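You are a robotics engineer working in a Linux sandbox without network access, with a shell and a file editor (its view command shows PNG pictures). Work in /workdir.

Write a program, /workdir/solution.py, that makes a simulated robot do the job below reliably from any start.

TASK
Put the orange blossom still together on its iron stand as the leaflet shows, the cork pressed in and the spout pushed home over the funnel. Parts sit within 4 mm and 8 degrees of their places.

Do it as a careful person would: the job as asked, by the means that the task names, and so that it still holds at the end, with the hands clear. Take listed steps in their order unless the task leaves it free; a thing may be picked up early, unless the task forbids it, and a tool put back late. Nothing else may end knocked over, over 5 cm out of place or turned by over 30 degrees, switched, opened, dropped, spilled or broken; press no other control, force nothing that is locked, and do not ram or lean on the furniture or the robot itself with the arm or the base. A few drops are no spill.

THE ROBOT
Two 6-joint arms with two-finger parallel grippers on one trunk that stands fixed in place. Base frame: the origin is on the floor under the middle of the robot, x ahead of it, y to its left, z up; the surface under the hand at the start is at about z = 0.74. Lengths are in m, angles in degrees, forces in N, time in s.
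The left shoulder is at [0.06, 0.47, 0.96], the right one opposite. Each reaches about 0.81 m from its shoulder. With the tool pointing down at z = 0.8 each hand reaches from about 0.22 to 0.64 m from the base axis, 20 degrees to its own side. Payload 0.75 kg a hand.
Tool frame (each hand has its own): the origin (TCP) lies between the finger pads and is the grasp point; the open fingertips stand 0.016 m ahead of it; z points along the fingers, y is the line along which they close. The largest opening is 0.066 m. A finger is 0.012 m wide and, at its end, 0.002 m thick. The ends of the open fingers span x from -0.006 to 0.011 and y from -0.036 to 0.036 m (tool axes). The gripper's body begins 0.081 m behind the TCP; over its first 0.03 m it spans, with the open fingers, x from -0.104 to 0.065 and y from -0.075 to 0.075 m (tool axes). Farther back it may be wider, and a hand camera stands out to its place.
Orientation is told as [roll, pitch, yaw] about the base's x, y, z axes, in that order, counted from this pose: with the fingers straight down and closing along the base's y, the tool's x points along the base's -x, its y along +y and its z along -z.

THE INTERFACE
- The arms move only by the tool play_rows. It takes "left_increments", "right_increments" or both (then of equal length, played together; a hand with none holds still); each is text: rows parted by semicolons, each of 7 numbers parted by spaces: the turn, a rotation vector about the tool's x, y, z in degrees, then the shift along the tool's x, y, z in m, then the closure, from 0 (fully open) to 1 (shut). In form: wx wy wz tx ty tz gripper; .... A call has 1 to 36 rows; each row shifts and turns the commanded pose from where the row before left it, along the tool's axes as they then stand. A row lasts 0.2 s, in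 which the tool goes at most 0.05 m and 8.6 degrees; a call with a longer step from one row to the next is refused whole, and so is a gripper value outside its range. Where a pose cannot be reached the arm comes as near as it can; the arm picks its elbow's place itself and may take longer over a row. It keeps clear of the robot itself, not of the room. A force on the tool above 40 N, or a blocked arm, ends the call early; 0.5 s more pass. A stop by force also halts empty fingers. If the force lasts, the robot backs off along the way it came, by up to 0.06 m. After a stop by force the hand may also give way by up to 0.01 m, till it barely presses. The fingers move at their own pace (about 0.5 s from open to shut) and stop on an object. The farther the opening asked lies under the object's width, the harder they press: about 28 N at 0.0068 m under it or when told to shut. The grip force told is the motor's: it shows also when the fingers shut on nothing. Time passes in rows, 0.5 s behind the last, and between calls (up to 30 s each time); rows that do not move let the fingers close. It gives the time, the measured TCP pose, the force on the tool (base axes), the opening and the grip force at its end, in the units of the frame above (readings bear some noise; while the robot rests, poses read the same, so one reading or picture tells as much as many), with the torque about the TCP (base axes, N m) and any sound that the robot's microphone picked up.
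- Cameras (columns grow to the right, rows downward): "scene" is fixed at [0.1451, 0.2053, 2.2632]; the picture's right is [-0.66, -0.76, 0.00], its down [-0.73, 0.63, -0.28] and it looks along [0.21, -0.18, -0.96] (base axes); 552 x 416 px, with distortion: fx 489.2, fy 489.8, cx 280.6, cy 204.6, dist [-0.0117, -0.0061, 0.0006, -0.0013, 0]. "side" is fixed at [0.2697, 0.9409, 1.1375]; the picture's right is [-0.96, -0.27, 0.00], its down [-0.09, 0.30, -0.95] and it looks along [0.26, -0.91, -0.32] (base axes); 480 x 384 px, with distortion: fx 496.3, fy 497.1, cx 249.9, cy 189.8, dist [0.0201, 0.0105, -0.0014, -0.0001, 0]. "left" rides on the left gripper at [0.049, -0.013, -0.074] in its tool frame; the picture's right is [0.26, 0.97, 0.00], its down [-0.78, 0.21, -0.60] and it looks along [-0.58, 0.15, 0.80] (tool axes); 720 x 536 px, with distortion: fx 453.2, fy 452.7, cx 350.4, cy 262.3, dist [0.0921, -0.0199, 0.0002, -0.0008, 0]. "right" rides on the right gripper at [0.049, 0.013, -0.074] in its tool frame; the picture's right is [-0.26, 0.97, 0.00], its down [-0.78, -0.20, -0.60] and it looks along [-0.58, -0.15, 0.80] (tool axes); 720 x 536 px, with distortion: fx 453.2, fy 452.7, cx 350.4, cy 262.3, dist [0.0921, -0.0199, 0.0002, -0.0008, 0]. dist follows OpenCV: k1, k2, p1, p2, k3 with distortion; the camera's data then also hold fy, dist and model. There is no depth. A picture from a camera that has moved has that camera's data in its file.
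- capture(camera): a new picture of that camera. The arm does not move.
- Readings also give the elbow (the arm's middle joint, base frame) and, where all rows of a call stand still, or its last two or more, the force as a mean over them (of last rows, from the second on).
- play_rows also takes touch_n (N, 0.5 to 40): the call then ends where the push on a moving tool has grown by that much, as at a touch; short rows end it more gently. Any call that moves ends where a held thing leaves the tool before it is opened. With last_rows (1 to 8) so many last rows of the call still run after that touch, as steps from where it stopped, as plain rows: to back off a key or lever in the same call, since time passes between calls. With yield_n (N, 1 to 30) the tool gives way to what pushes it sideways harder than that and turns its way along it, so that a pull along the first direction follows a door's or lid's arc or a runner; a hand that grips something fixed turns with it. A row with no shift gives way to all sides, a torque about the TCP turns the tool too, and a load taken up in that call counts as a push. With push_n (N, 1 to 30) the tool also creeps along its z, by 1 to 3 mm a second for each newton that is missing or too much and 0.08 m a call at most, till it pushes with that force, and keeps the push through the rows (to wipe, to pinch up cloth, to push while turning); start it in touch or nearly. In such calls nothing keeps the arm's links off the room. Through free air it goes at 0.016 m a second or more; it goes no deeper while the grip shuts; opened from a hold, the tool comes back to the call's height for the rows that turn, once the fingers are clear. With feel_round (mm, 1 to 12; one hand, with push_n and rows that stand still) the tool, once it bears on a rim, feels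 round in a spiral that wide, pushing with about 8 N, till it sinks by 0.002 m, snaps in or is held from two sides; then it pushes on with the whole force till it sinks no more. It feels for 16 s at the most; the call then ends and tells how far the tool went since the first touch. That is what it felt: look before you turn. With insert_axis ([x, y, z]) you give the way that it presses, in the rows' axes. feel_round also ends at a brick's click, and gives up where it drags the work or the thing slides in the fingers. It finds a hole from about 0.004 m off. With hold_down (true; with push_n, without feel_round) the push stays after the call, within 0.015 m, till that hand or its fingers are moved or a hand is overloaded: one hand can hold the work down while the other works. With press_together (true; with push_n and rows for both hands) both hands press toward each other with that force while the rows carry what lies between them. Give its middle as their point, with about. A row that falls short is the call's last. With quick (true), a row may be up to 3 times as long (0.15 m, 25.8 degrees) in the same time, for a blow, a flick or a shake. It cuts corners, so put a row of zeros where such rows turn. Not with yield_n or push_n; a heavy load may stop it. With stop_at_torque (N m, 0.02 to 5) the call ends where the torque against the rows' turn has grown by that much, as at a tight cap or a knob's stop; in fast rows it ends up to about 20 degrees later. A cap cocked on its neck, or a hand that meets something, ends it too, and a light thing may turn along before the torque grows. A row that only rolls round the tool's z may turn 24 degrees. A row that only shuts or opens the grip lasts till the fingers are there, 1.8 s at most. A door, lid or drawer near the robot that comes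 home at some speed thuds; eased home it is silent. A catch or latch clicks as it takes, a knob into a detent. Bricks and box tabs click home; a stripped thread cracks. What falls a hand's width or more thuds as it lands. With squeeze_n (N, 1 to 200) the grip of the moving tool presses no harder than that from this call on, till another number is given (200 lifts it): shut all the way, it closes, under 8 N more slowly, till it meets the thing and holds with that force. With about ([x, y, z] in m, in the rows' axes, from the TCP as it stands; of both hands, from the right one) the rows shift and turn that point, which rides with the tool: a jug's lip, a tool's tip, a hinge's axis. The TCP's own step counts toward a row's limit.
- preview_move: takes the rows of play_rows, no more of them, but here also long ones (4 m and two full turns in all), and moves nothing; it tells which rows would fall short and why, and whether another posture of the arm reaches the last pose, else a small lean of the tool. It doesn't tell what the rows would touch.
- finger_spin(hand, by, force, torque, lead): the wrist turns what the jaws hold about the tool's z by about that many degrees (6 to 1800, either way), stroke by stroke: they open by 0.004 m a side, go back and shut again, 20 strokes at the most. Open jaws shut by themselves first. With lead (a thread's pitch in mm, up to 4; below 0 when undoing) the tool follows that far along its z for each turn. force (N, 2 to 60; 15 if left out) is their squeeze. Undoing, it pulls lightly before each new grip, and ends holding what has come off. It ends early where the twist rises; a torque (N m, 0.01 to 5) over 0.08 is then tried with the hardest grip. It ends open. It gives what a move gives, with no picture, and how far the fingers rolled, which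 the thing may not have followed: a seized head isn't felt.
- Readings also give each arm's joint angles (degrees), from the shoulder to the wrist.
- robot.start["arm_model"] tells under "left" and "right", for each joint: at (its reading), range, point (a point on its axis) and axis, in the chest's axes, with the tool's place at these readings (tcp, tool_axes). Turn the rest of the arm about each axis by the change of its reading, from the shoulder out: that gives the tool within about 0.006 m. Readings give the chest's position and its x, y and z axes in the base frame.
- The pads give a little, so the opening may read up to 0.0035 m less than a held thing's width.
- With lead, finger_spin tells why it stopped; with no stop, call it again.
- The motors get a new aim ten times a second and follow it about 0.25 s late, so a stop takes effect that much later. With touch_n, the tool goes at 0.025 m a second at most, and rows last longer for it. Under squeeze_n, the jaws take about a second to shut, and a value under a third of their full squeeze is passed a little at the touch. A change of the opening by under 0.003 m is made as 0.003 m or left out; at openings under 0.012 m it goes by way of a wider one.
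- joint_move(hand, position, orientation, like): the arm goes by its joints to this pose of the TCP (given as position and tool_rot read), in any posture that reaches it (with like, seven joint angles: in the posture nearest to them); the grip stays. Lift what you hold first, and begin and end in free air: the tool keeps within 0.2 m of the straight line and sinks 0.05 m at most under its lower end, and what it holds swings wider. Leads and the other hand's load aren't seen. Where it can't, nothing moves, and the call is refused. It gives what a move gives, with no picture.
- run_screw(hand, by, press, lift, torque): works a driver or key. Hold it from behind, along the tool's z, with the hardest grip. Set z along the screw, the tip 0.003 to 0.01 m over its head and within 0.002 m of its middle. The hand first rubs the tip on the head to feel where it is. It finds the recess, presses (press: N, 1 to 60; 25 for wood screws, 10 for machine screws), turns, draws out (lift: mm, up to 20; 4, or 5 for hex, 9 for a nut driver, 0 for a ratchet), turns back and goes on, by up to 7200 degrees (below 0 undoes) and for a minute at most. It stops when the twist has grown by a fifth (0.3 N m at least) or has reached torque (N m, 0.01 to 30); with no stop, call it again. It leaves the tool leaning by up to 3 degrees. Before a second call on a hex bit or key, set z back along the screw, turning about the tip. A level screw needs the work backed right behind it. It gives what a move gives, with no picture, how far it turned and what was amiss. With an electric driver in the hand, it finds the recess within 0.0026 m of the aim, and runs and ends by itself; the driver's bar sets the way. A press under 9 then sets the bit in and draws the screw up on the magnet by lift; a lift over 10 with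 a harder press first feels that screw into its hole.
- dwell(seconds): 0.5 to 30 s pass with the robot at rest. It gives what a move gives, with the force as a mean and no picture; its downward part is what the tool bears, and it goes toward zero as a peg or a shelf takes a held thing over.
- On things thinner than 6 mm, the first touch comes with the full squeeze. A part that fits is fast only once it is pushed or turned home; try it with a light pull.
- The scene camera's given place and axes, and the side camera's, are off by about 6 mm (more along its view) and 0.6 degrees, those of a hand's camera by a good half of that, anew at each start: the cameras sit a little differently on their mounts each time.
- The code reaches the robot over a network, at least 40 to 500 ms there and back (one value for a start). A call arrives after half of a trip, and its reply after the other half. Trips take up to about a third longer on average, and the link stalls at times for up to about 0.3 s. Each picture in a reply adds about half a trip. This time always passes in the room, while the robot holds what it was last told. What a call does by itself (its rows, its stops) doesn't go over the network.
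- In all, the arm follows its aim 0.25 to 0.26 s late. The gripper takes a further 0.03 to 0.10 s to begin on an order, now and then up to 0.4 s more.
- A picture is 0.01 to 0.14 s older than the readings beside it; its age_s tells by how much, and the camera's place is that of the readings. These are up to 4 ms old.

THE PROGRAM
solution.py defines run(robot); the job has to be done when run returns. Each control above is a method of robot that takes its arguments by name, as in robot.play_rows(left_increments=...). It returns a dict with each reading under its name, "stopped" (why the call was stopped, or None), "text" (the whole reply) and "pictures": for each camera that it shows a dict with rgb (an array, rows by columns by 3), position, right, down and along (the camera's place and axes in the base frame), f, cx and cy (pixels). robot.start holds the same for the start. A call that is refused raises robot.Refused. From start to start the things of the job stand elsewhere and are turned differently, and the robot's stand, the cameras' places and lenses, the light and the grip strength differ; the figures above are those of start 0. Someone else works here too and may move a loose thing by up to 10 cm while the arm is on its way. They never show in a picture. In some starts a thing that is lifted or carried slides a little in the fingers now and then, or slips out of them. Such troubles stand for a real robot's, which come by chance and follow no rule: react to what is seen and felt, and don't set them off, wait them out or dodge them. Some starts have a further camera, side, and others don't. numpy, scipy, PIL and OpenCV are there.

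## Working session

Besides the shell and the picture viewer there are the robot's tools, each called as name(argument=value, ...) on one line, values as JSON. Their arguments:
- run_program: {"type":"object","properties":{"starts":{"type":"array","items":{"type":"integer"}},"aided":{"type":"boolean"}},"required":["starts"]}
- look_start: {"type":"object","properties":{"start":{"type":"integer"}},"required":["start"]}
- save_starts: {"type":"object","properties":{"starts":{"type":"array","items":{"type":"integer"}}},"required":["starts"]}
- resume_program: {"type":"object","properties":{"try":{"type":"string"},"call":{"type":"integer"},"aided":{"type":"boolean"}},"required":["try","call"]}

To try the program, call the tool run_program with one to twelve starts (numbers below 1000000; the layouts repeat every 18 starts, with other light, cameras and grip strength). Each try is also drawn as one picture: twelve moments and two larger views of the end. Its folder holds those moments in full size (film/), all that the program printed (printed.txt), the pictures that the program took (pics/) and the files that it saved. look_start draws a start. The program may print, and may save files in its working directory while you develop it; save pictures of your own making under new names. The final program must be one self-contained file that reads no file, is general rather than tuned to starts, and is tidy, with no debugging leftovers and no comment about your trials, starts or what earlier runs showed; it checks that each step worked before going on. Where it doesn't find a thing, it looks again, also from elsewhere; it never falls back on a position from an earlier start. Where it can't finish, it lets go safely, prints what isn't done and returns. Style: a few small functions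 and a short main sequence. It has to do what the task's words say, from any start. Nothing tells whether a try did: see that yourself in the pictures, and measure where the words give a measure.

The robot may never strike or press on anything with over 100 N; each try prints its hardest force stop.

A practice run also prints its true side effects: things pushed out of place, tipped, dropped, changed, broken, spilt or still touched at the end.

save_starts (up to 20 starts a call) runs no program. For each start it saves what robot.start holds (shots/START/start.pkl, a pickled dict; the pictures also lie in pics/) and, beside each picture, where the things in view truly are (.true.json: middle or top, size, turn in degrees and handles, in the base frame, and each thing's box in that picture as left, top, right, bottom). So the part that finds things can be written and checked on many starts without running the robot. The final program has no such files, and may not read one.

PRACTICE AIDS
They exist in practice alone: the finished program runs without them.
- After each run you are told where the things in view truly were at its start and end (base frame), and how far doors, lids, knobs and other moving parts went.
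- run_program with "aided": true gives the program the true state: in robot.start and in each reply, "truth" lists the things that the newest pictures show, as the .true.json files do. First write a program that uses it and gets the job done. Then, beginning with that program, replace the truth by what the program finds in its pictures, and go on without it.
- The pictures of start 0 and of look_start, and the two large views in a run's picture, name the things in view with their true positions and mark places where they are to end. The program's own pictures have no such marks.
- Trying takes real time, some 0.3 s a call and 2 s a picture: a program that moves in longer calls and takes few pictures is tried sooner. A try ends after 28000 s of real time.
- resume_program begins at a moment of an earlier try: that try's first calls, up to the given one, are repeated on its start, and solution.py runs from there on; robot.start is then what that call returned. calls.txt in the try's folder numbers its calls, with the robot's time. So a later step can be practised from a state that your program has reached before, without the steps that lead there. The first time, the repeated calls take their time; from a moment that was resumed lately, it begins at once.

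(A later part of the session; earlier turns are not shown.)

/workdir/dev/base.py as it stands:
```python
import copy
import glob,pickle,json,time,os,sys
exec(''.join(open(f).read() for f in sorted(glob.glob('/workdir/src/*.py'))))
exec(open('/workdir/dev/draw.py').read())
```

```bash
cd /workdir; diff /tmp/sol_b29.py solution.py | head -700
```

```text
194c194
<         self.planes = []
---
>         self.planes, self.stuff = [], pieces[0].stuff
321,322c321,322
< def joints_for(side, tool):
<     """The joint angles for tool poses; out of reach, the elbow comes out straight."""
---
> def joints_for(side, tool, bent=0):
>     """The joint angles for tool poses; out of reach, the elbow comes out bent by just so many degrees."""
324c324
<     d = np.sqrt(x * x + y * y + z * z)
---
>     d = np.minimum(np.sqrt(x * x + y * y + z * z), abs(UPPER_ARM + FOREARM * np.exp(1j * np.radians(bent))))
384,385c384,385
< def sleeve_grips():
<     side, roll, tilt, spin = grid((90, -90), (-30, -15, 0, 15, 30), range(-30, 61, 10), (0, 180))
---
> def sleeve_grips(rolls, tilts):
>     side, roll, tilt, spin = grid((90, -90), rolls, tilts, (0, 180))
462,463c462,463
<         [mm(0, 0, 8.2) @ turn(0, side) @ mm(-43, 0, 5) for side in (90, -90)], sleeve_grips(), 17,
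<         "cooler", mm(70, 0, 31.9), mm(36, 0, 0)),
---
>         [mm(0, 0, 8.2) @ turn(0, side) @ mm(-43, 0, 5) for side in (90, -90)],
>         sleeve_grips(range(-30, 31, 15), range(-30, 61, 10)), 17, "cooler", mm(70, 0, 31.9), mm(36, 0, 0)),
466a467,473
> # A part that has landed the wrong way up is taken in another way, and let go in a pose from which it tips over.
> UPSET = {
>     "funnel": KINDS["funnel"]._replace(rests=[mm(0, 0, 25.5) @ turn(1, 90) @ mm(0, 0, -28)], width=14,
>                                        grips=grips(0, [5], range(120, 151, 10), 3)),
>     "spout": KINDS["spout"]._replace(rests=[mm(-25, 0, 5) @ turn(1, 68) @ turn(0, 90) @ mm(-79.7, 0, 5)],
>                                      grips=sleeve_grips([0], range(-55, -29, 5))),
> }
890,891c897,898
<         """The joint angles that put the tool at these poses."""
<         return joints_for(self.side, inv(self.joints.parent.at) @ tools @ inv(self.tool.local))
---
>         """The joint angles that put the tool at these poses, or near them where the elbow would have to lock."""
>         return joints_for(self.side, inv(self.joints.parent.at) @ tools @ inv(self.tool.local), bent=9)
1207c1214
<         """Finds how the camera sits on the hand, from the open fingers in its picture."""
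---
>         """Finds how the camera sits on the hand from the open fingers in its picture, trying it at several depths."""
1210c1217,1223
<         track(view, Thing(self.doubt, arm.tool, shape=Shape(*jaws)), [])
---
>         hand = Thing(self.doubt, arm.tool, shape=Shape(*jaws))
>         before, found = self.doubt.save(), []
>         for depth in range(-12, 13, 3):
>             self.doubt.restore(before)
>             arm.lens.local = arm.lens.local @ mm(0, 0, depth)
>             found += fits(view, hand, [])
>         self.doubt.restore(max(found, key=lambda fit: fit[0])[1])
1215a1229,1230
> PLAIN = 0.8     # an agreement on which no other way of lying needs to be tried
> TABLE_TONE = np.array([-0.05, -0.05, -2.5])   # a pale blue, which each camera tints in its own way
1227,1228c1242,1244
<         hidden = np.isfinite(view.cast(scenery, 4.0 * np.c_[columns, rows] + 1.5)[0]).reshape(height, width)
<         self.bare = 1 - cv2.resize(cv2.dilate(np.float32(hidden), None), view.size)
---
>         self.far, self.stuff = (x.reshape(height, width) for x in view.cast(scenery, 4.0 * np.c_[columns, rows] + 1.5))
>         self.bare = 1 - cv2.resize(cv2.dilate(np.float32(np.isfinite(self.far)), None), view.size)
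>         self.on_table = ((CELLS[..., :2] > top[0] - 0.02) & (CELLS[..., :2] < top[1] + 0.02)).all(-1)
1230,1231c1246,1247
<         bluish = tone[(bare > 0.5) & (tone[..., 0] < 0) & (tone[..., 1] < -0.01)]
<         self.table = np.median(bluish, 0) if len(bluish) else np.zeros(3)
---
>         pale = tone[self.on_table & (bare > 0.5) & (tone < TABLE_TONE + (0.09, 0.14, 0.35)).all(-1)]
>         self.table = np.median(pale, 0) if len(pale) > 100 else TABLE_TONE
1254c1270
<         alike, blank = (self.likeness(tone, stuff) for stuff in ((shape.prisms or shape.lathes)[0].stuff, BACKGROUND))
---
>         alike, blank = self.likeness(tone, shape.stuff), self.likeness(tone, BACKGROUND)
1260a1277,1307
>     def evidence(self, height, stuff):
>         """How much each cell of a level plane looks like the material; fairly so where that can't be told."""
>         cells, eye = CELLS + height * UP, self.view.eye
>         pixels = self.view.project(cells)
>         columns, rows = np.moveaxis(np.clip(pixels // 4, 0, np.array(self.far.shape[::-1]) - 1).astype(int), -1, 0)
>         hidden = self.far[rows, columns] < np.linalg.norm(cells - eye, axis=-1)
>         alike = self.likeness(sample(self.view.tones(1), pixels), stuff)
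>         behind = eye[0] + (cells[..., 0] - eye[0]) * (eye[2] - TABLE) / (eye[2] - TABLE - height)
>         usable = self.view.inside(pixels, 0) & (behind > self.top[0, 0] - 0.03)
>         return np.float32(usable * np.where(hidden | (self.stuff[rows, columns] == stuff), 0.25, alike))
> 
>     def votes(self, part):
>         """For each way of leaning, the place where most of the part would lie on its own colour, and how much."""
>         shape, (height, width) = part.shape, CELLS.shape[:2]
>         n, points = int(shape.radius / CELL) + 1, thinned(shape.skin, shape.radius / 4)
>         layers = np.array([np.pad(self.evidence(k * CELL, shape.stuff), n) for k in range(2 * n + 1)])
>         for lying in leanings(part.kind):
>             middle = apply(lying, shape.middle)
>             cells = np.round((apply(lying, points) - middle * (1, 1, 0)) / CELL).astype(int) + (n, n, 0)
>             score = sum(layers[k, i:i + height, j:j + width] for i, j, k in cells) * self.on_table / len(cells)
>             yield score.max(), lying, CELLS.reshape(-1, 3)[score.argmax()] + middle[2] * UP
> 
>     def perches(self, part):
>         """Ways of lying askew on its own seat, each with the place of the part's middle."""
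>         for support in self.scenery:
>             if isinstance(support, Part) and support.name == part.kind.support:
>                 middle = apply(support.at @ part.kind.seat, part.shape.middle)
>                 for tilt, yaw in zip(*grid((15, 30, 45), range(0, 360, 30))):
>                     place = middle + 0.5 * part.shape.radius * np.sin(np.radians(tilt)) * UP
>                     yield pose(place - TABLE * UP) @ turn(2, yaw) @ turn(1, tilt) @ pose(-part.shape.middle), place
> 
1268,1273c1315,1320
<     def guesses(self, part, rest, place):
<         """The best few ways to lay the part near a place: (score, lying, pixel)."""
<         steps = 1 if part.name not in OBLONG and abs(rest[2, 2]) > 0.99 else 24
<         pixel, found = self.view.project(place), []
<         reach = (0.3 * part.shape.radius + 0.006) * self.view.K[0, 0] / norm(place - self.view.eye)
<         for lying in turn(2, np.arange(steps) * 360 / steps) @ rest:
---
>     def guesses(self, part, starts, count):
>         """From ways of lying near places, the best few by the part's edges: each a way of lying and a pixel."""
>         before, found = part.doubt.save(), []
>         for lying, place in starts:
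>             pixel = self.view.project(place)
>             reach = (0.3 * part.shape.radius + 0.006) * self.view.K[0, 0] / norm(place - self.view.eye)
1277,1278c1324,1326
<                 found += [(score, lying, pixel + shift) for score, shift in edges.shifts(reach, 1 if steps > 1 else 2)]
<         return sorted((guess for guess in found if guess[0] > 0.3), key=lambda guess: -guess[0])[:3]
---
>                 found += [(score, lying, pixel + shift) for score, shift in edges.shifts(reach, 1 + (len(starts) == 1))]
>         part.doubt.restore(before)
>         return [guess[1:] for guess in sorted(found, key=lambda guess: -guess[0])[:count] if guess[0] > 0.3]
1316a1365,1376
>     def trial(self, part, lying, pixel, handicap):
>         """Tries a guess out: gives how sure it is, the part, and its way of lying and its pixel after the fit."""
>         before = part.doubt.save()
>         score = self.fit(part, lying, pixel) - handicap
>         if part.fallen:
>             lying = shifted(part.at, -TABLE * UP)
>         else:
>             lying = turn(2, np.degrees(change(lying, part.at)[5])) @ lying
>         pixel = self.view.project(part.middle())
>         part.doubt.restore(before)
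>         return score, part, lying, pixel
> 
1318,1320c1378,1379
<         """Ways in which the part may lie in the view: how sure each is, the part, its lying and its pixel."""
<         doubt, found = part.doubt, []
<         before = doubt.save()
---
>         """Tries the ways in which the part can rest on the table and, once it has fallen, those of leaning."""
>         found = []
1321a1381
>             yaws = np.arange(0, 360, 15 if part.name in OBLONG or abs(rest[2, 2]) < 0.99 else 360)
1323,1328c1383,1388
<                 for _, lying, pixel in self.guesses(part, rest, place):
<                     score = self.fit(part, lying, pixel) - 0.08 * rare
<                     lying = turn(2, np.degrees(change(lying, part.at)[5])) @ lying
<                     found.append((score, part, lying, self.view.project(part.middle())))
<                     doubt.restore(before)
<                 doubt.restore(before)
---
>                 starts = [(lying, place) for lying in turn(2, yaws) @ rest]
>                 found += [self.trial(part, *guess, 0.08 * rare) for guess in self.guesses(part, starts, 3)]
>         if part.fallen and all(trial[0] < PLAIN for trial in found):
>             starts = [vote[1:] for vote in sorted(self.votes(part), key=lambda vote: -vote[0])[:60] if vote[0] > 0.4]
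>             guesses = self.guesses(part, starts, 8) + self.guesses(part, list(self.perches(part)), 4)
>             found += [self.trial(part, *guess, 0.04) for guess in guesses]
1330a1391,1397
>     def face_outward(self, ring):
>         """Takes the more open one of the ring's two like sides for its top."""
>         others = cKDTree(np.vstack([other.skin() for other in self.scenery if isinstance(other, Part)]))
>         sides = ring.at @ np.array([UPRIGHT, pose(2 * ring.shape.middle) @ turn(0, 180)])
>         fronts = apply(sides, [0.06 * UP])[:, 0]
>         ring.local = sides[np.minimum(others.query(fronts)[0], fronts[:, 2] - TABLE).argmax()]
> 
1342a1410,1411
>                 if part.name == "ring" and part.fallen:
>                     self.face_outward(part)
1345a1415,1421
> def leanings(kind):
>     """A part's usual rest, tilted and turned every way, with its lowest point on the table."""
>     tilt, yaw = grid(range(0, 181, 15), range(0, 360, 15))
>     poses = (turn(2, yaw) @ turn(1, tilt) @ kind.rests[0])[(tilt % 180 > 0) | (yaw == 0)]
>     return shifted(poses, -apply(poses, kind.shape.skin)[..., 2:].min(1) * UP)
> 
> 
1476,1478c1552,1553
<         part, (low, high) = self.part, self.bench.top
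<         rest = part.kind.rests[int(part.name == "spout" and part.at[2, 1] < 0)]
<         skin = apply(rest, part.shape.skin)
---
>         part, rest, (low, high) = self.part, self.part.kind.rests[0], self.bench.top
>         skin, yaws = apply(rest, part.shape.skin), [0] if part.round and abs(rest[2, 2]) > 0.99 else range(0, 360, 30)
1480c1555
<         x, y, yaw = grid(*(np.arange(a, b, 0.015) for a, b in zip(low, high)), range(0, 360, 360 if part.round else 30))
---
>         x, y, yaw = grid(*(np.arange(a, b, 0.015) for a, b in zip(low, high)), yaws)
1513a1589,1593
>     def tipping(self):
>         """The carry of an upset part to a spot where it can tip over."""
>         self.seating = self.taking
>         return self.staging(lambda at: 1)
> 
1617a1698,1699
>     for part in missing(bench):
>         part.fallen = True
1629a1712
>     part.kind = KINDS[part.name]
1682c1765
<     """The shift that takes a part out of its seat if it is in it, else up."""
---
>     """The shift that takes a part out of its seat if it is in it, else up, and off what it may lean on."""
1688c1771,1773
<     return 0.03 * UP
---
>     shifts = 0.03 * np.array([UP, *(UP + level(bearing) for bearing in range(0, 360, 45) if part.fallen)])
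>     room, points = Room(bench, [part]), thinned(part.skin(), 0.005)
>     return max(shifts, key=lambda by: sum(min(room.around(points + k * by, 0).min(), 0.008) for k in (0.4, 0.7, 1)))
1920c2005
<     """Finds a part on the table, and slides it nearer if it is too heavy to lift at arm's length."""
---
>     """Finds a part on the table, turns it over if it is upset, and slides it nearer if it is too far off to lift."""
1921a2007,2011
>     if part.name in UPSET and part.at[2, :3] @ part.kind.rests[0][2, :3] < -0.5:
>         part.kind = UPSET[part.name]
>         carry(bench, part, Planner(bench, part).tipping())
>         give_up_for_lost(part)
>         inspect(bench, part)
2207c2297
<     part.lost = part.fallen = True
---
>     part.kind, part.lost, part.fallen = KINDS[part.name], True, True
2288c2378
<         if not sits(bench, part, 0.001):
---
>         if not sits(bench, part, 0.003):
```

```bash
cd /workdir; cp solution.py /tmp/sol_b34.py; cp -r src /tmp/src_b34; cd dev; export OMP_NUM_THREADS=1 OPENBLAS_NUM_THREADS=1; (timeout 280 python3 t37.py 11 > /tmp/f11.txt 2>&1 &) ; timeout 280 python3 t37.py 4 > /tmp/f4.txt 2>&1; sleep 3; tail -15 /tmp/f11.txt; tail -15 /tmp/f4.txt; cd ..; cmp solution.py /tmp/sol_b34.py
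```

```text
11 calls 309 rows 3134 102s travel 24s []
4 calls 400 rows 4155 130s travel 28s []
```

run_program(starts=[200,201,202,203,204,205,206,207,208,209,210,211])

```text
start 200: the program ran to its end; ended at 1477 s after 656 calls; force stops 0; side effects: none; picture: runs/034_start200/film.png
truly, at the start (base frame, m): iron stand middle [0.585, -0.187, 0.748], turned 76.0 degrees; copper boiler middle [0.397, 0.315, 0.79], turned -114.0 degrees; blossom pan middle [0.681, 0.371, 0.776], turned -134.0 degrees; sieve disc middle [0.398, 0.102, 0.755], turned -71.0 degrees; cork ring middle [0.619, 0.078, 0.745], turned -68.0 degrees; copper cooler middle [0.652, -0.561, 0.792], turned 166.0 degrees; copper lid middle [0.359, -0.43, 0.765], turned -123.0 degrees; blossom water bottle middle [0.619, -0.386, 0.792], turned 101.0 degrees; tin funnel middle [0.443, -0.247, 0.763], turned -14.0 degrees; spout pipe middle [0.413, -0.048, 0.748], turned -120.0 degrees; cork stopper middle [0.384, -0.168, 0.753], turned -41.0 degrees; funnel block middle [0.345, -0.215, 0.751], turned -90.0 degrees; stopper block middle [0.335, -0.3, 0.749], turned -90.0 degrees
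truly, at the end (base frame, m): iron stand middle [0.47, 0.039, 0.748], turned 87.0 degrees; copper boiler middle [0.467, -0.019, 0.795], turned -26.0 degrees; blossom pan middle [0.466, -0.02, 0.869], turned 178.0 degrees; sieve disc middle [0.465, -0.02, 0.864], turned -121.0 degrees; cork ring middle [0.467, -0.02, 0.907], turned -133.0 degrees; copper cooler middle [0.468, -0.015, 0.947], turned 87.0 degrees; copper lid middle [0.468, -0.02, 1.018], turned 160.0 degrees; blossom water bottle middle [0.474, 0.129, 0.797], turned -9.0 degrees; tin funnel middle [0.475, 0.13, 0.854], turned -159.0 degrees; spout pipe middle [0.473, 0.094, 0.916], turned 87.0 degrees; cork stopper middle [0.464, -0.105, 0.978], turned -144.0 degrees; stopper block middle [0.335, -0.3, 0.749], turned -90.0 degrees; funnel block middle [0.345, -0.215, 0.751], turned -90.0 degrees

start 201: the program ran to its end; ended at 1608 s after 688 calls; force stops 0; side effects: none; picture: runs/034_start201/film.png
truly, at the start (base frame, m): iron stand middle [0.604, -0.084, 0.748], turned 166.0 degrees; copper boiler middle [0.425, 0.365, 0.79], turned 65.0 degrees; blossom pan middle [0.646, 0.415, 0.776], turned -11.0 degrees; sieve disc middle [0.4, 0.158, 0.755], turned 38.0 degrees; cork ring middle [0.654, 0.207, 0.745], turned 1.0 degrees; copper cooler middle [0.769, -0.412, 0.792], turned -13.0 degrees; copper lid middle [0.534, -0.505, 0.765], turned -149.0 degrees; blossom water bottle middle [0.372, -0.349, 0.792], turned -74.0 degrees; tin funnel middle [0.585, -0.287, 0.763], turned -25.0 degrees; spout pipe middle [0.394, -0.064, 0.748], turned -95.0 degrees; cork stopper middle [0.524, -0.372, 0.753], turned -9.0 degrees; funnel block middle [0.395, -0.165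, 0.751], turned -90.0 degrees; stopper block middle [0.385, -0.25, 0.749], turned -90.0 degrees
truly, at the end (base frame, m): iron stand middle [0.486, 0.029, 0.748], turned 83.0 degrees; copper boiler middle [0.48, -0.03, 0.795], turned -114.0 degrees; blossom pan middle [0.479, -0.03, 0.869], turned -45.0 degrees; sieve disc middle [0.478, -0.03, 0.864], turned -102.0 degrees; cork ring middle [0.479, -0.03, 0.907], turned -29.0 degrees; copper cooler middle [0.48, -0.026, 0.947], turned 84.0 degrees; copper lid middle [0.479, -0.031, 1.018], turned 125.0 degrees; blossom water bottle middle [0.496, 0.117, 0.797], turned -140.0 degrees; tin funnel middle [0.495, 0.117, 0.854], turned -125.0 degrees; spout pipe middle [0.492, 0.082, 0.916], turned 84.0 degrees; cork stopper middle [0.469, -0.116, 0.978], turned 10.0 degrees; stopper block middle [0.385, -0.25, 0.749], turned -90.0 degrees
Trying again: the sieve isn't where it was.
Trying again: the pan has left the fingers.

start 202: the program ran to its end; ended at 1706 s after 692 calls; force stops 0; side effects: none; picture: runs/034_start202/film.png
truly, at the start (base frame, m): iron stand middle [0.593, -0.072, 0.748], turned 33.0 degrees; copper boiler middle [0.488, 0.358, 0.79], turned -159.0 degrees; blossom pan middle [0.724, 0.336, 0.776], turned 94.0 degrees; sieve disc middle [0.368, 0.13, 0.755], turned -1.0 degrees; cork ring middle [0.56, 0.155, 0.745], turned -78.0 degrees; copper cooler middle [0.642, -0.359, 0.792], turned -98.0 degrees; copper lid middle [0.432, -0.537, 0.765], turned 136.0 degrees; blossom water bottle middle [0.5, -0.359, 0.792], turned -139.0 degrees; tin funnel middle [0.493, -0.256, 0.763], turned 115.0 degrees; spout pipe middle [0.408, -0.045, 0.748],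 turned -86.0 degrees; cork stopper middle [0.436, -0.382, 0.753], turned 44.0 degrees; stopper block middle [0.385, -0.25, 0.749], turned -90.0 degrees; funnel block middle [0.395, -0.165, 0.751], turned -90.0 degrees
truly, at the end (base frame, m): iron stand middle [0.497, 0.02, 0.748], turned 70.0 degrees; copper boiler middle [0.477, -0.036, 0.795], turned 27.0 degrees; blossom pan middle [0.478, -0.036, 0.869], turned 33.0 degrees; sieve disc middle [0.477, -0.036, 0.864], turned -157.0 degrees; cork ring middle [0.479, -0.036, 0.907], turned 27.0 degrees; copper cooler middle [0.479, -0.032, 0.947], turned 70.0 degrees; copper lid middle [0.476, -0.036, 1.018], turned 75.0 degrees; blossom water bottle middle [0.528, 0.105, 0.797], turned 128.0 degrees; tin funnel middle [0.527, 0.106, 0.854], turned 66.0 degrees; spout pipe middle [0.515, 0.071, 0.916], turned 70.0 degrees; cork stopper middle [0.448, -0.117, 0.978], turned -73.0 degrees; stopper block middle [0.385, -0.25, 0.749], turned -90.0 degrees
Trying again: the ring didn't come along.
Trying again: the arm stopped (stopped in row 1 (left hand): the held thing left the tool; the commanded pose is now the measured one).

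start 203: the program ran to its end; ended at 1644 s after 684 calls; force stops 0; side effects: none; picture: runs/034_start203/film.png
truly, at the start (base frame, m): iron stand middle [0.513, -0.057, 0.748], turned -56.0 degrees; copper boiler middle [0.449, 0.47, 0.79], turned -102.0 degrees; blossom pan middle [0.66, 0.447, 0.776], turned -170.0 degrees; sieve disc middle [0.374, 0.286, 0.755], turned -114.0 degrees; cork ring middle [0.573, 0.218, 0.745], turned -84.0 degrees; copper cooler middle [0.631, -0.309, 0.792], turned -4.0 degrees; copper lid middle [0.369, -0.422, 0.765], turned 74.0 degrees; blossom water bottle middle [0.418, -0.25, 0.792], turned -10.0 degrees; tin funnel middle [0.298, -0.058, 0.756], turned -57.0 degrees; spout pipe middle [0.306, 0.094, 0.748], turned -94.0 degrees; cork stopper middle [0.293, -0.32, 0.753], turned -123.0 degrees; stopper block middle [0.335, -0.15, 0.749], turned -90.0 degrees; funnel block middle [0.345, -0.065, 0.751], turned -90.0 degrees
truly, at the end (base frame, m): iron stand middle [0.495, 0.029, 0.748], turned 67.0 degrees; copper boiler middle [0.474, -0.028, 0.795], turned -34.0 degrees; blossom pan middle [0.473, -0.027, 0.869], turned 157.0 degrees; sieve disc middle [0.472, -0.027, 0.864], turned 102.0 degrees; cork ring middle [0.474, -0.027, 0.907], turned -14.0 degrees; copper cooler middle [0.476, -0.023, 0.947], turned 67.0 degrees; copper lid middle [0.474, -0.027, 1.018], turned 17.0 degrees; blossom water bottle middle [0.529, 0.112, 0.797], turned -16.0 degrees; tin funnel middle [0.529, 0.112, 0.854], turned 61.0 degrees; spout pipe middle [0.518, 0.077, 0.916], turned 67.0 degrees; cork stopper middle [0.441, -0.106, 0.978], turned 109.0 degrees
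Trying again: the stand isn't where it was.

start 204: the program ran to its end; ended at 1577 s after 692 calls; force stops 0; side effects: none; picture: runs/034_start204/film.png
truly, at the start (base frame, m): iron stand middle [0.589, -0.024, 0.748], turned 40.0 degrees; copper boiler middle [0.455, 0.467, 0.79], turned -5.0 degrees; blossom pan middle [0.725, 0.537, 0.776], turned -16.0 degrees; sieve disc middle [0.414, 0.211, 0.755], turned 88.0 degrees; cork ring middle [0.605, 0.258, 0.745], turned -92.0 degrees; copper cooler middle [0.623, -0.3, 0.792], turned 89.0 degrees; copper lid middle [0.438, -0.413, 0.765], turned -86.0 degrees; blossom water bottle middle [0.472, -0.233, 0.792], turned 160.0 degrees; tin funnel middle [0.367, -0.233, 0.763], turned 95.0 degrees; spout pipe middle [0.399, 0.077, 0.748], turned -98.0 degrees; cork stopper middle [0.339, -0.007, 0.753], turned -170.0 degrees; funnel block middle [0.395, -0.065, 0.751], turned -90.0 degrees; stopper block middle [0.385, -0.15, 0.749], turned -90.0 degrees
truly, at the end (base frame, m): iron stand middle [0.522, 0.043, 0.748], turned 70.0 degrees; copper boiler middle [0.503, -0.015, 0.795], turned 67.0 degrees; blossom pan middle [0.504, -0.014, 0.869], turned -89.0 degrees; sieve disc middle [0.503, -0.014, 0.864], turned -168.0 degrees; cork ring middle [0.506, -0.014, 0.907], turned -108.0 degrees; copper cooler middle [0.506, -0.01, 0.947], turned 72.0 degrees; copper lid middle [0.504, -0.015, 1.018], turned -156.0 degrees; blossom water bottle middle [0.552, 0.128, 0.797], turned 56.0 degrees; tin funnel middle [0.552, 0.128, 0.854], turned -13.0 degrees; spout pipe middle [0.538, 0.094, 0.916], turned 73.0 degrees; cork stopper middle [0.478, -0.096, 0.978], turned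 178.0 degrees

start 205: the program ran to its end; ended at 1240 s after 553 calls; force stops 0; side effects: none; picture: runs/034_start205/film.png
truly, at the start (base frame, m): iron stand middle [0.536, 0.021, 0.748], turned 53.0 degrees; copper boiler middle [0.464, 0.525, 0.79], turned -90.0 degrees; blossom pan middle [0.705, 0.501, 0.776], turned 172.0 degrees; sieve disc middle [0.394, 0.369, 0.755], turned 84.0 degrees; cork ring middle [0.619, 0.297, 0.745], turned -88.0 degrees; copper cooler middle [0.715, -0.26, 0.792], turned 173.0 degrees; copper lid middle [0.43, -0.452, 0.765], turned 147.0 degrees; blossom water bottle middle [0.471, -0.274, 0.792], turned 11.0 degrees; tin funnel middle [0.512, -0.19, 0.763], turned 161.0 degrees; spout pipe middle [0.327, 0.124, 0.748], turned -71.0 degrees; cork stopper middle [0.42, -0.168, 0.753], turned 37.0 degrees; stopper block middle [0.335, -0.1, 0.749], turned -90.0 degrees; funnel block middle [0.345, -0.015, 0.751], turned -90.0 degrees
truly, at the end (base frame, m): iron stand middle [0.499, 0.028, 0.748], turned 69.0 degrees; copper boiler middle [0.478, -0.028, 0.795], turned -9.0 degrees; blossom pan middle [0.478, -0.027, 0.869], turned 112.0 degrees; sieve disc middle [0.477, -0.028, 0.864], turned -57.0 degrees; cork ring middle [0.478, -0.027, 0.907], turned -80.0 degrees; copper cooler middle [0.479, -0.023, 0.947], turned 70.0 degrees; copper lid middle [0.477, -0.028, 1.018], turned 106.0 degrees; blossom water bottle middle [0.533, 0.113, 0.797], turned -112.0 degrees; tin funnel middle [0.533, 0.112, 0.854], turned 123.0 degrees; spout pipe middle [0.517, 0.078, 0.916], turned 70.0 degrees; cork stopper middle [0.447, -0.108, 0.978], turned 176.0 degrees

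start 206: the program ran to its end; ended at 1466 s after 659 calls; force stops 0; side effects: none; picture: runs/034_start206/film.png
truly, at the start (base frame, m): iron stand middle [0.62, -0.06, 0.748], turned 101.0 degrees; copper boiler middle [0.439, 0.44, 0.79], turned 10.0 degrees; blossom pan middle [0.638, 0.425, 0.776], turned -91.0 degrees; sieve disc middle [0.399, 0.219, 0.755], turned -169.0 degrees; cork ring middle [0.604, 0.239, 0.745], turned 162.0 degrees; copper cooler middle [0.66, -0.339, 0.792], turned 170.0 degrees; copper lid middle [0.406, -0.491, 0.765], turned 173.0 degrees; blossom water bottle middle [0.492, -0.261, 0.792], turned -117.0 degrees; tin funnel middle [0.472, -0.019, 0.763], turned 32.0 degrees; spout pipe middle [0.408, 0.084, 0.748], turned -76.0 degrees; cork stopper middle [0.362, -0.262, 0.753], turned -86.0 degrees; stopper block middle [0.385, -0.15, 0.749], turned -90.0 degrees; funnel block middle [0.395, -0.065, 0.751], turned -90.0 degrees
truly, at the end (base frame, m): iron stand middle [0.501, 0.045, 0.748], turned 88.0 degrees; copper boiler middle [0.501, -0.014, 0.795], turned -151.0 degrees; blossom pan middle [0.5, -0.014, 0.869], turned -113.0 degrees; sieve disc middle [0.5, -0.014, 0.864], turned 49.0 degrees; cork ring middle [0.5, -0.013, 0.907], turned 147.0 degrees; copper cooler middle [0.499, -0.009, 0.947], turned 88.0 degrees; copper lid middle [0.499, -0.014, 1.018], turned 102.0 degrees; blossom water bottle middle [0.504, 0.136, 0.797], turned 152.0 degrees; tin funnel middle [0.505, 0.136, 0.854], turned -24.0 degrees; spout pipe middle [0.504, 0.099, 0.916], turned 88.0 degrees; cork stopper middle [0.496, -0.099, 0.978], turned -56.0 degrees
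Trying again: the stand isn't where it was.

start 207: the program ran to its end; ended at 1486 s after 666 calls; force stops 0; side effects: none; picture: runs/034_start207/film.png
truly, at the start (base frame, m): iron stand middle [0.536, 0.064, 0.748], turned -95.0 degrees; copper boiler middle [0.444, 0.566, 0.79], turned -11.0 degrees; blossom pan middle [0.649, 0.514, 0.776], turned -110.0 degrees; sieve disc middle [0.37, 0.247, 0.755], turned -123.0 degrees; cork ring middle [0.534, 0.295, 0.745], turned -89.0 degrees; copper cooler middle [0.566, -0.361, 0.792], turned 87.0 degrees; copper lid middle [0.373, -0.336, 0.765], turned 46.0 degrees; blossom water bottle middle [0.47, -0.162, 0.792], turned -105.0 degrees; tin funnel middle [0.606, -0.142, 0.763], turned 75.0 degrees; spout pipe middle [0.394, 0.105, 0.748], turned -70.0 degrees; cork stopper middle [0.394, -0.043, 0.753], turned 104.0 degrees; stopper block middle [0.335, -0.1, 0.749], turned -90.0 degrees; funnel block middle [0.345, -0.015, 0.751], turned -90.0 degrees
truly, at the end (base frame, m): iron stand middle [0.494, 0.049, 0.748], turned 72.0 degrees; copper boiler middle [0.476, -0.009, 0.795], turned 62.0 degrees; blossom pan middle [0.477, -0.008, 0.869], turned -159.0 degrees; sieve disc middle [0.476, -0.01, 0.864], turned 82.0 degrees; cork ring middle [0.476, -0.007, 0.907], turned -29.0 degrees; copper cooler middle [0.478, -0.004, 0.947], turned 71.0 degrees; copper lid middle [0.475, -0.008, 1.018], turned -32.0 degrees; blossom water bottle middle [0.523, 0.135, 0.797], turned -114.0 degrees; tin funnel middle [0.523, 0.135, 0.854], turned 36.0 degrees; spout pipe middle [0.512, 0.1, 0.916], turned 71.0 degrees; cork stopper middle [0.449, -0.089, 0.978], turned -3.0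 degrees

start 208: the program ran to its end; ended at 1746 s after 702 calls; force stops 0; side effects: none; picture: runs/034_start208/film.png
truly, at the start (base frame, m): iron stand middle [0.517, -0.001, 0.748], turned -1.0 degrees; copper boiler middle [0.435, 0.592, 0.79], turned 164.0 degrees; blossom pan middle [0.648, 0.495, 0.776], turned -106.0 degrees; sieve disc middle [0.37, 0.271, 0.755], turned 35.0 degrees; cork ring middle [0.567, 0.3, 0.745], turned -87.0 degrees; copper cooler middle [0.637, -0.326, 0.792], turned 85.0 degrees; copper lid middle [0.467, -0.401, 0.765], turned 177.0 degrees; blossom water bottle middle [0.339, -0.291, 0.792], turned -106.0 degrees; tin funnel middle [0.414, -0.147, 0.763], turned -4.0 degrees; spout pipe middle [0.335, 0.084, 0.748], turned -79.0 degrees; cork stopper middle [0.318, -0.184, 0.753], turned 5.0 degrees; stopper block middle [0.335, -0.1, 0.749], turned -90.0 degrees; funnel block middle [0.345, -0.015, 0.751], turned -90.0 degrees
truly, at the end (base frame, m): iron stand middle [0.508, 0.026, 0.748], turned 67.0 degrees; copper boiler middle [0.486, -0.029, 0.795], turned -129.0 degrees; blossom pan middle [0.486, -0.03, 0.869], turned -139.0 degrees; sieve disc middle [0.485, -0.03, 0.864], turned 107.0 degrees; cork ring middle [0.486, -0.03, 0.907], turned -152.0 degrees; copper cooler middle [0.487, -0.027, 0.947], turned 68.0 degrees; copper lid middle [0.485, -0.031, 1.018], turned 92.0 degrees; blossom water bottle middle [0.542, 0.11, 0.797], turned -146.0 degrees; tin funnel middle [0.543, 0.11, 0.854], turned 5.0 degrees; spout pipe middle [0.528, 0.074, 0.916], turned 67.0 degrees; cork stopper middle [0.453, -0.11, 0.978], turned -112.0 degrees
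Trying again: the funnel isn't where it was.
Trying again: the arm stopped (stopped in row 5 (left hand): the held thing left the tool; the commanded pose is now the measured one).
Trying again: the arm stopped (stopped in row 5 (left hand): the held thing left the tool; the commanded pose is now the measured one).
Trying again: the arm stopped (stopped in row 8 (left hand): the held thing left the tool; the commanded pose is now the measured one).

start 209: the program ran to its end; ended at 1195 s after 555 calls; force stops 0; side effects: none; picture: runs/034_start209/film.png
truly, at the start (base frame, m): iron stand middle [0.584, 0.021, 0.748], turned 123.0 degrees; copper boiler middle [0.466, 0.479, 0.79], turned 11.0 degrees; blossom pan middle [0.697, 0.446, 0.776], turned 71.0 degrees; sieve disc middle [0.419, 0.297, 0.755], turned -104.0 degrees; cork ring middle [0.598, 0.263, 0.745], turned -85.0 degrees; copper cooler middle [0.669, -0.342, 0.792], turned 71.0 degrees; copper lid middle [0.466, -0.424, 0.765], turned 108.0 degrees; blossom water bottle middle [0.486, -0.239, 0.792], turned -137.0 degrees; tin funnel middle [0.388, 0.15, 0.763], turned -103.0 degrees; spout pipe middle [0.395, 0.027, 0.748], turned -91.0 degrees; cork stopper middle [0.321, -0.056, 0.753], turned 155.0 degrees; funnel block middle [0.395, -0.065, 0.751], turned -90.0 degrees; stopper block middle [0.385, -0.15, 0.749], turned -90.0 degrees
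truly, at the end (base frame, m): iron stand middle [0.509, 0.047, 0.748], turned 86.0 degrees; copper boiler middle [0.506, -0.012, 0.795], turned -155.0 degrees; blossom pan middle [0.506, -0.012, 0.869], turned 28.0 degrees; sieve disc middle [0.507, -0.013, 0.864], turned 113.0 degrees; cork ring middle [0.507, -0.013, 0.907], turned -43.0 degrees; copper cooler middle [0.506, -0.008, 0.947], turned 87.0 degrees; copper lid middle [0.505, -0.013, 1.018], turned 35.0 degrees; blossom water bottle middle [0.514, 0.137, 0.797], turned -130.0 degrees; tin funnel middle [0.515, 0.136, 0.854], turned 61.0 degrees; spout pipe middle [0.512, 0.1, 0.916], turned 87.0 degrees; cork stopper middle [0.502, -0.099, 0.978], turned -2.0 degrees

start 210: the program ran to its end; ended at 1435 s after 660 calls; force stops 0; side effects: none; picture: runs/034_start210/film.png
truly, at the start (base frame, m): iron stand middle [0.573, -0.157, 0.748], turned -84.0 degrees; copper boiler middle [0.408, 0.314, 0.79], turned -83.0 degrees; blossom pan middle [0.635, 0.324, 0.776], turned -89.0 degrees; sieve disc middle [0.375, 0.136, 0.755], turned -145.0 degrees; cork ring middle [0.585, 0.109, 0.745], turned -26.0 degrees; copper cooler middle [0.639, -0.529, 0.792], turned 59.0 degrees; copper lid middle [0.396, -0.58, 0.765], turned 173.0 degrees; blossom water bottle middle [0.45, -0.289, 0.792], turned 179.0 degrees; tin funnel middle [0.36, -0.203, 0.756], turned -93.0 degrees; spout pipe middle [0.325, -0.045, 0.748], turned -82.0 degrees; cork stopper middle [0.45, -0.008, 0.753], turned 85.0 degrees; stopper block middle [0.335, -0.3, 0.749], turned -90.0 degrees; funnel block middle [0.41, -0.198, 0.751], turned -85.0 degrees
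truly, at the end (base frame, m): iron stand middle [0.478, 0.028, 0.748], turned 71.0 degrees; copper boiler middle [0.458, -0.029, 0.795], turned -13.0 degrees; blossom pan middle [0.459, -0.029, 0.869], turned -111.0 degrees; sieve disc middle [0.459, -0.027, 0.864], turned -23.0 degrees; cork ring middle [0.459, -0.028, 0.907], turned -39.0 degrees; copper cooler middle [0.461, -0.023, 0.947], turned 71.0 degrees; copper lid middle [0.459, -0.027, 1.018], turned 102.0 degrees; blossom water bottle middle [0.507, 0.113, 0.797], turned 89.0 degrees; tin funnel middle [0.507, 0.113, 0.854], turned 131.0 degrees; spout pipe middle [0.497, 0.079, 0.916], turned 71.0 degrees; cork stopper middle [0.432, -0.109, 0.978], turned -58.0 degrees; stopper block middle [0.335, -0.3, 0.749], turned -90.0 degrees

start 211: the program ran to its end; ended at 1554 s after 630 calls; force stops 0; side effects: none; picture: runs/034_start211/film.png
truly, at the start (base frame, m): iron stand middle [0.563, 0.093, 0.748], turned 76.0 degrees; copper boiler middle [0.434, 0.581, 0.79], turned -154.0 degrees; blossom pan middle [0.664, 0.519, 0.776], turned -138.0 degrees; sieve disc middle [0.382, 0.354, 0.755], turned -55.0 degrees; cork ring middle [0.591, 0.322, 0.745], turned -1.0 degrees; copper cooler middle [0.629, -0.338, 0.792], turned 118.0 degrees; copper lid middle [0.382, -0.372, 0.765], turned -135.0 degrees; blossom water bottle middle [0.397, -0.18, 0.792], turned -127.0 degrees; tin funnel middle [0.412, -0.043, 0.763], turned 87.0 degrees; spout pipe middle [0.344, 0.095, 0.748], turned -112.0 degrees; cork stopper middle [0.525, -0.081, 0.753], turned 137.0 degrees; funnel block middle [0.345, -0.015, 0.751], turned -90.0 degrees; stopper block middle [0.335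, -0.1, 0.749], turned -90.0 degrees
truly, at the end (base frame, m): iron stand middle [0.505, 0.004, 0.748], turned 62.0 degrees; copper boiler middle [0.477, -0.049, 0.795], turned 37.0 degrees; blossom pan middle [0.478, -0.049, 0.869], turned -154.0 degrees; sieve disc middle [0.478, -0.048, 0.864], turned 158.0 degrees; cork ring middle [0.478, -0.049, 0.907], turned 36.0 degrees; copper cooler middle [0.479, -0.046, 0.947], turned 62.0 degrees; copper lid middle [0.477, -0.05, 1.018], turned 155.0 degrees; blossom water bottle middle [0.546, 0.084, 0.797], turned -63.0 degrees; tin funnel middle [0.546, 0.083, 0.854], turned -67.0 degrees; spout pipe middle [0.531, 0.052, 0.916], turned 61.0 degrees; cork stopper middle [0.437, -0.126, 0.978], turned 146.0 degrees
```

```bash
cd /workdir; cat dev/judge.py; cat > /tmp/b34.txt <<'E'
200 470 39 87 467 -19 466 -20 465 -20 467 -20 468 -15 87 468 -20 474 129 475 130 473 94 464 -105
201 486 29 83 480 -30 479 -30 478 -30 479 -30 480 -26 84 479 -31 496 117 495 117 492 82 469 -116
202 497 20 70 477 -36 478 -36 477 -36 479 -36 479 -32 70 476 -36 528 105 527 106 515 71 448 -117
203 495 29 67 474 -28 473 -27 472 -27 474 -27 476 -23 67 474 -27 529 112 529 112 518 77 441 -106
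204 522 43 70 503 -15 504 -14 503 -14 506 -14 506 -10 72 504 -15 552 128 552 128 538 94 478 -96
205 499 28 69 478 -28 478 -27 477 -28 478 -27 479 -23 70 477 -28 533 113 533 112 517 78 447 -108
206 501 45 88 501 -14 500 -14 500 -14 500 -13 499 -9 88 499 -14 504 136 505 136 504 99 496 -99
207 494 49 72 476 -9 477 -8 476 -10 476 -7 478 -4 71 475 -8 523 135 523 135 512 100 449 -89
208 508 26 67 486 -29 486 -30 485 -30 486 -30 487 -27 68 485 -31 542 110 543 110 528 74 453 -110
209 509 47 86 506 -12 506 -12 507 -13 507 -13 506 -8 87 505 -13 514 137 515 136 512 100 502 -99
210 478 28 71 458 -29 459 -29 459 -27 459 -28 461 -23 71 459 -27 507 113 507 113 497 79 432 -109
211 505 4 62 477 -49 478 -49 478 -48 478 -49 479 -46 62 477 -50 546 84 546 83 531 52 437 -126
E
python3 dev/judge.py /tmp/b34.txt; for s in 200 201 202 203 204 205 206 207 208 209 210 211; do echo "== $s"; cat runs/034_start$s/printed.txt; done; ls runs/034_start200
```

```text
"""usage: judge.py file ; each line: start  stand(x y yaw) boiler pan sieve ring cooler(x y yaw) lid bottle funnel spout cork (mm)"""
import sys,numpy as np
for l in open(sys.argv[1]):
    v=list(map(float,l.split())); n=int(v[0]); v=v[1:]
    c=lambda i:complex(v[i],v[i+1]); st,ys=c(0),v[2]; P=dict(boiler=c(3),pan=c(5),sieve=c(7),ring=c(9),cooler=c(11),lid=c(14),bottle=c(16),funnel=c(18),spout=c(20),cork=c(22)); yc=v[13]
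    es,ec=np.exp(1j*np.radians(ys)),np.exp(1j*np.radians(yc)); ax=st-60*es; cax=P['cooler']-5*ec
    W=dict(boiler=ax,pan=ax,sieve=ax,ring=ax,cooler=ax+5*es,lid=ax,bottle=st+90*es,funnel=st+90*es,spout=ax+113*es,cork=ax-86.2*es)
    S=dict(boiler=ax,pan=P['boiler'],sieve=P['pan'],ring=P['pan'],cooler=P['pan']+5*ec,lid=cax,bottle=W['bottle'],funnel=P['bottle'],spout=cax+113*ec,cork=cax-86.2*ec)
    print(n,' '.join('%s %.1f/%.1f'%(k[:4],abs(P[k]-W[k]),abs(P[k]-S[k])) for k in P),'dyaw',yc-ys)
200 boil 1.9/1.9 pan 1.3/1.4 siev 2.1/1.0 ring 0.9/1.0 cool 1.3/1.7 lid 1.5/0.3 bott 0.7/0.7 funn 1.2/1.4 spou 2.1/1.3 cork 2.6/1.3 dyaw 0.0
201 boil 1.4/1.4 pan 0.6/1.0 siev 0.9/1.0 ring 0.6/0.0 cool 0.8/1.1 lid 0.5/0.5 bott 1.6/1.6 funn 2.4/1.0 spou 0.6/0.9 cork 0.8/1.6 dyaw 1.0
202 boil 0.6/0.6 pan 1.6/1.0 siev 0.6/1.0 ring 2.5/1.0 cool 0.9/1.0 lid 0.6/1.5 bott 0.5/0.5 funn 1.6/1.4 spou 1.2/1.8 cork 1.1/0.7 dyaw 0.0
203 boil 3.0/3.0 pan 1.6/1.4 siev 0.9/1.0 ring 2.6/1.0 cool 2.8/1.2 lid 2.6/0.6 bott 1.2/1.2 funn 1.2/0.0 spou 2.4/0.6 cork 3.2/1.1 dyaw 0.0
204 boil 2.2/2.2 pan 2.6/1.4 siev 1.6/1.0 ring 4.6/2.0 cool 3.1/0.9 lid 3.0/0.5 bott 0.9/0.9 funn 0.9/0.0 spou 2.4/1.9 cork 6.2/0.8 dyaw 2.0
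205 boil 0.5/0.5 pan 1.1/1.0 siev 0.5/1.4 ring 1.1/0.0 cool 0.5/1.0 lid 0.5/0.4 bott 2.0/2.0 funn 1.7/1.0 spou 1.1/1.2 cork 0.6/1.1 dyaw 1.0
206 boil 2.3/2.3 pan 1.5/1.0 siev 1.5/0.0 ring 2.2/1.0 cool 1.0/1.2 lid 1.0/0.2 bott 1.1/1.1 funn 1.4/1.0 spou 1.5/1.2 cork 2.1/1.2 dyaw 0.0
207 boil 1.1/1.1 pan 1.5/1.4 siev 2.0/2.2 ring 1.2/1.4 cool 1.2/1.0 lid 0.5/1.6 bott 1.3/1.3 funn 1.3/0.0 spou 1.7/2.2 cork 1.1/1.4 dyaw -1.0
208 boil 1.5/1.5 pan 1.6/1.0 siev 0.9/1.0 ring 1.6/0.0 cool 2.4/1.9 lid 1.8/0.6 bott 1.6/1.6 funn 1.2/1.0 spou 1.1/1.0 cork 2.6/1.6 dyaw 1.0
209 boil 1.5/1.5 pan 1.5/0.0 siev 2.2/1.4 ring 2.2/1.4 cool 0.8/1.0 lid 0.2/0.7 bott 1.3/1.3 funn 0.8/1.4 spou 0.7/0.4 cork 3.2/0.8 dyaw 1.0
210 boil 0.5/0.5 pan 0.6/1.0 siev 1.8/2.0 ring 0.9/1.0 cool 1.4/1.3 lid 1.8/0.8 bott 0.3/0.3 funn 0.3/0.0 spou 2.0/0.8 cork 2.0/0.7 dyaw 0.0
211 boil 0.2/0.2 pan 1.2/1.0 siev 1.5/1.0 ring 1.2/0.0 cool 1.4/2.0 lid 1.0/0.5 bott 1.4/1.4 funn 1.3/1.0 spou 1.6/2.9 cork 1.1/1.0 dyaw 0.0
== 200
== 201
Trying again: the sieve isn't where it was.
Trying again: the pan has left the fingers.
== 202
Trying again: the ring didn't come along.
Trying again: the arm stopped (stopped in row 1 (left hand): the held thing left the tool; the commanded pose is now the measured one).
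== 203
Trying again: the stand isn't where it was.
== 204
== 205
== 206
Trying again: the stand isn't where it was.
== 207
== 208
Trying again: the funnel isn't where it was.
Trying again: the arm stopped (stopped in row 5 (left hand): the held thing left the tool; the commanded pose is now the measured one).
Trying again: the arm stopped (stopped in row 5 (left hand): the held thing left the tool; the commanded pose is now the measured one).
Trying again: the arm stopped (stopped in row 8 (left hand): the held thing left the tool; the commanded pose is now the measured one).
== 209
== 210
== 211
calls.txt
film
film.png
pics
printed.txt
solution.py
```

View /workdir/runs/034_start208/film.png

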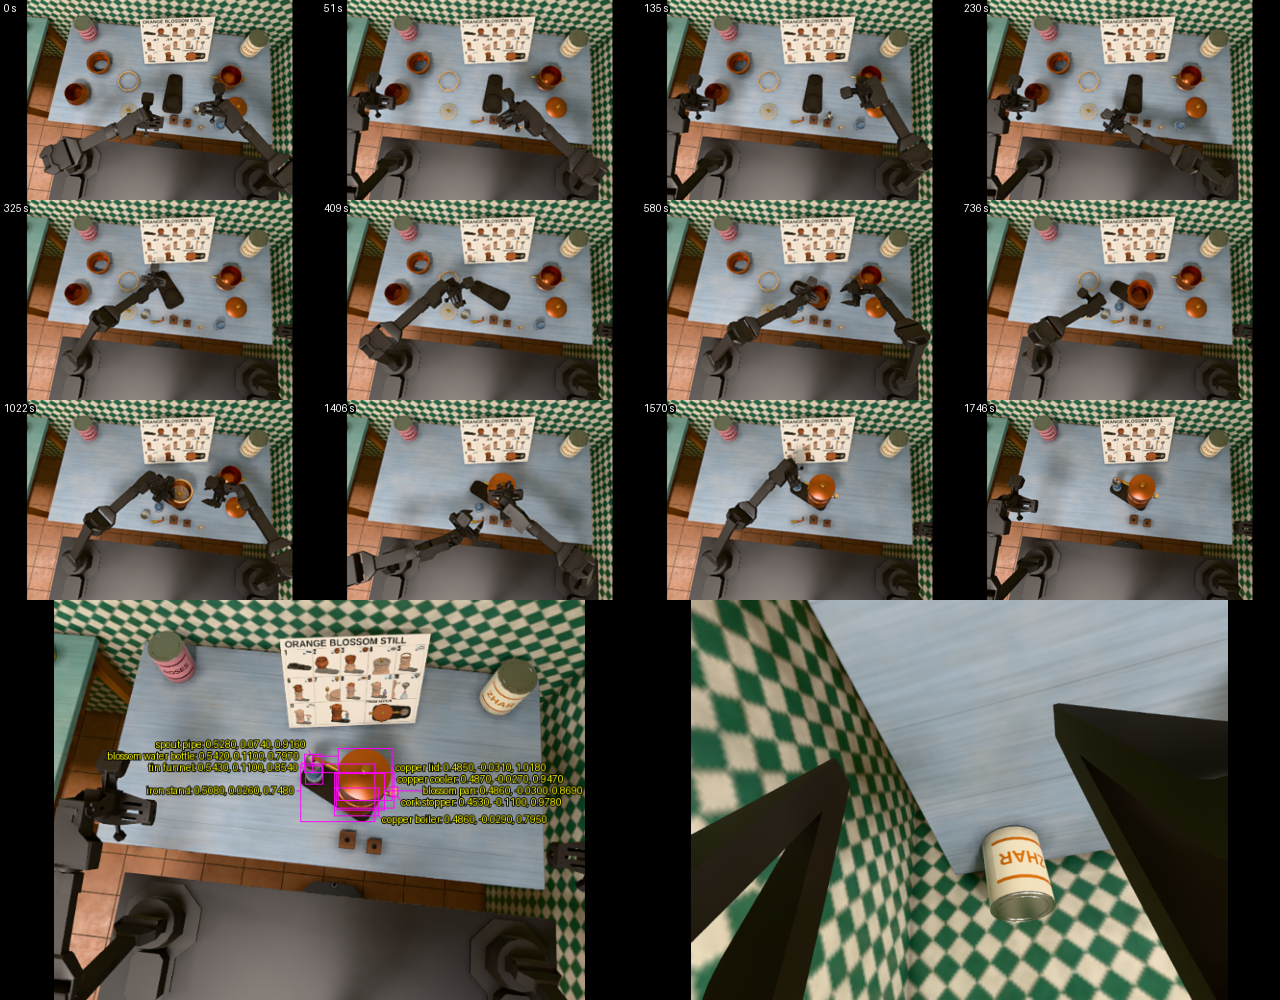

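```bash
cd /workdir; for s in 200 201 202 203 204 205 206 207 208 209 210 211; do echo "== $s"; grep -n -i -E "left the tool|thud|click|snap|sound|heard" runs/034_start$s/calls.txt | cut -c1-260; done; head -5 runs/034_start208/calls.txt | cut -c1-300; cat dev/mp.py
```

```text
== 200
== 201
== 202
== 203
== 204
== 205
== 206
== 207
== 208
== 209
== 210
== 211
1 0.2 s capture
2 2.2 s capture
3 7.8 s play_rows
4 12.2 s play_rows
5 12.5 s capture
"""mp.py run scale call... : montage of the program's own pictures at capture calls"""
import sys,cv2,glob,os,numpy as np
def pics(run):
    fs=sorted((f for f in glob.glob('/workdir/runs/%s/pics/*.png'%run) if not os.path.basename(f).startswith('000_')),key=lambda f:int(os.path.basename(f).split('_')[0]))
    cs=[int(l.split()[0]) for l in open('/workdir/runs/%s/calls.txt'%run) if 'capture' in l]
    assert len(fs)==len(cs),(len(fs),len(cs)); return dict(zip(cs,fs))
if __name__=='__main__':
    P=pics(sys.argv[1]); sc=float(sys.argv[2]); ims=[]
    for c in sys.argv[3:]:
        im=cv2.resize(cv2.imread(P[int(c)]),None,fx=sc,fy=sc,interpolation=cv2.INTER_AREA); cv2.putText(im,c+' '+os.path.basename(P[int(c)]),(4,14),0,.45,(0,255,255),1); ims.append(im)
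    cols=min(len(ims),2 if sc>0.7 else 3 if sc>0.5 else 4); ims+=[0*ims[0]]*(-len(ims)%cols)
    cv2.imwrite('/workdir/v/m.png',np.vstack([np.hstack(ims[i:i+cols]) for i in range(0,len(ims),cols)]))
```

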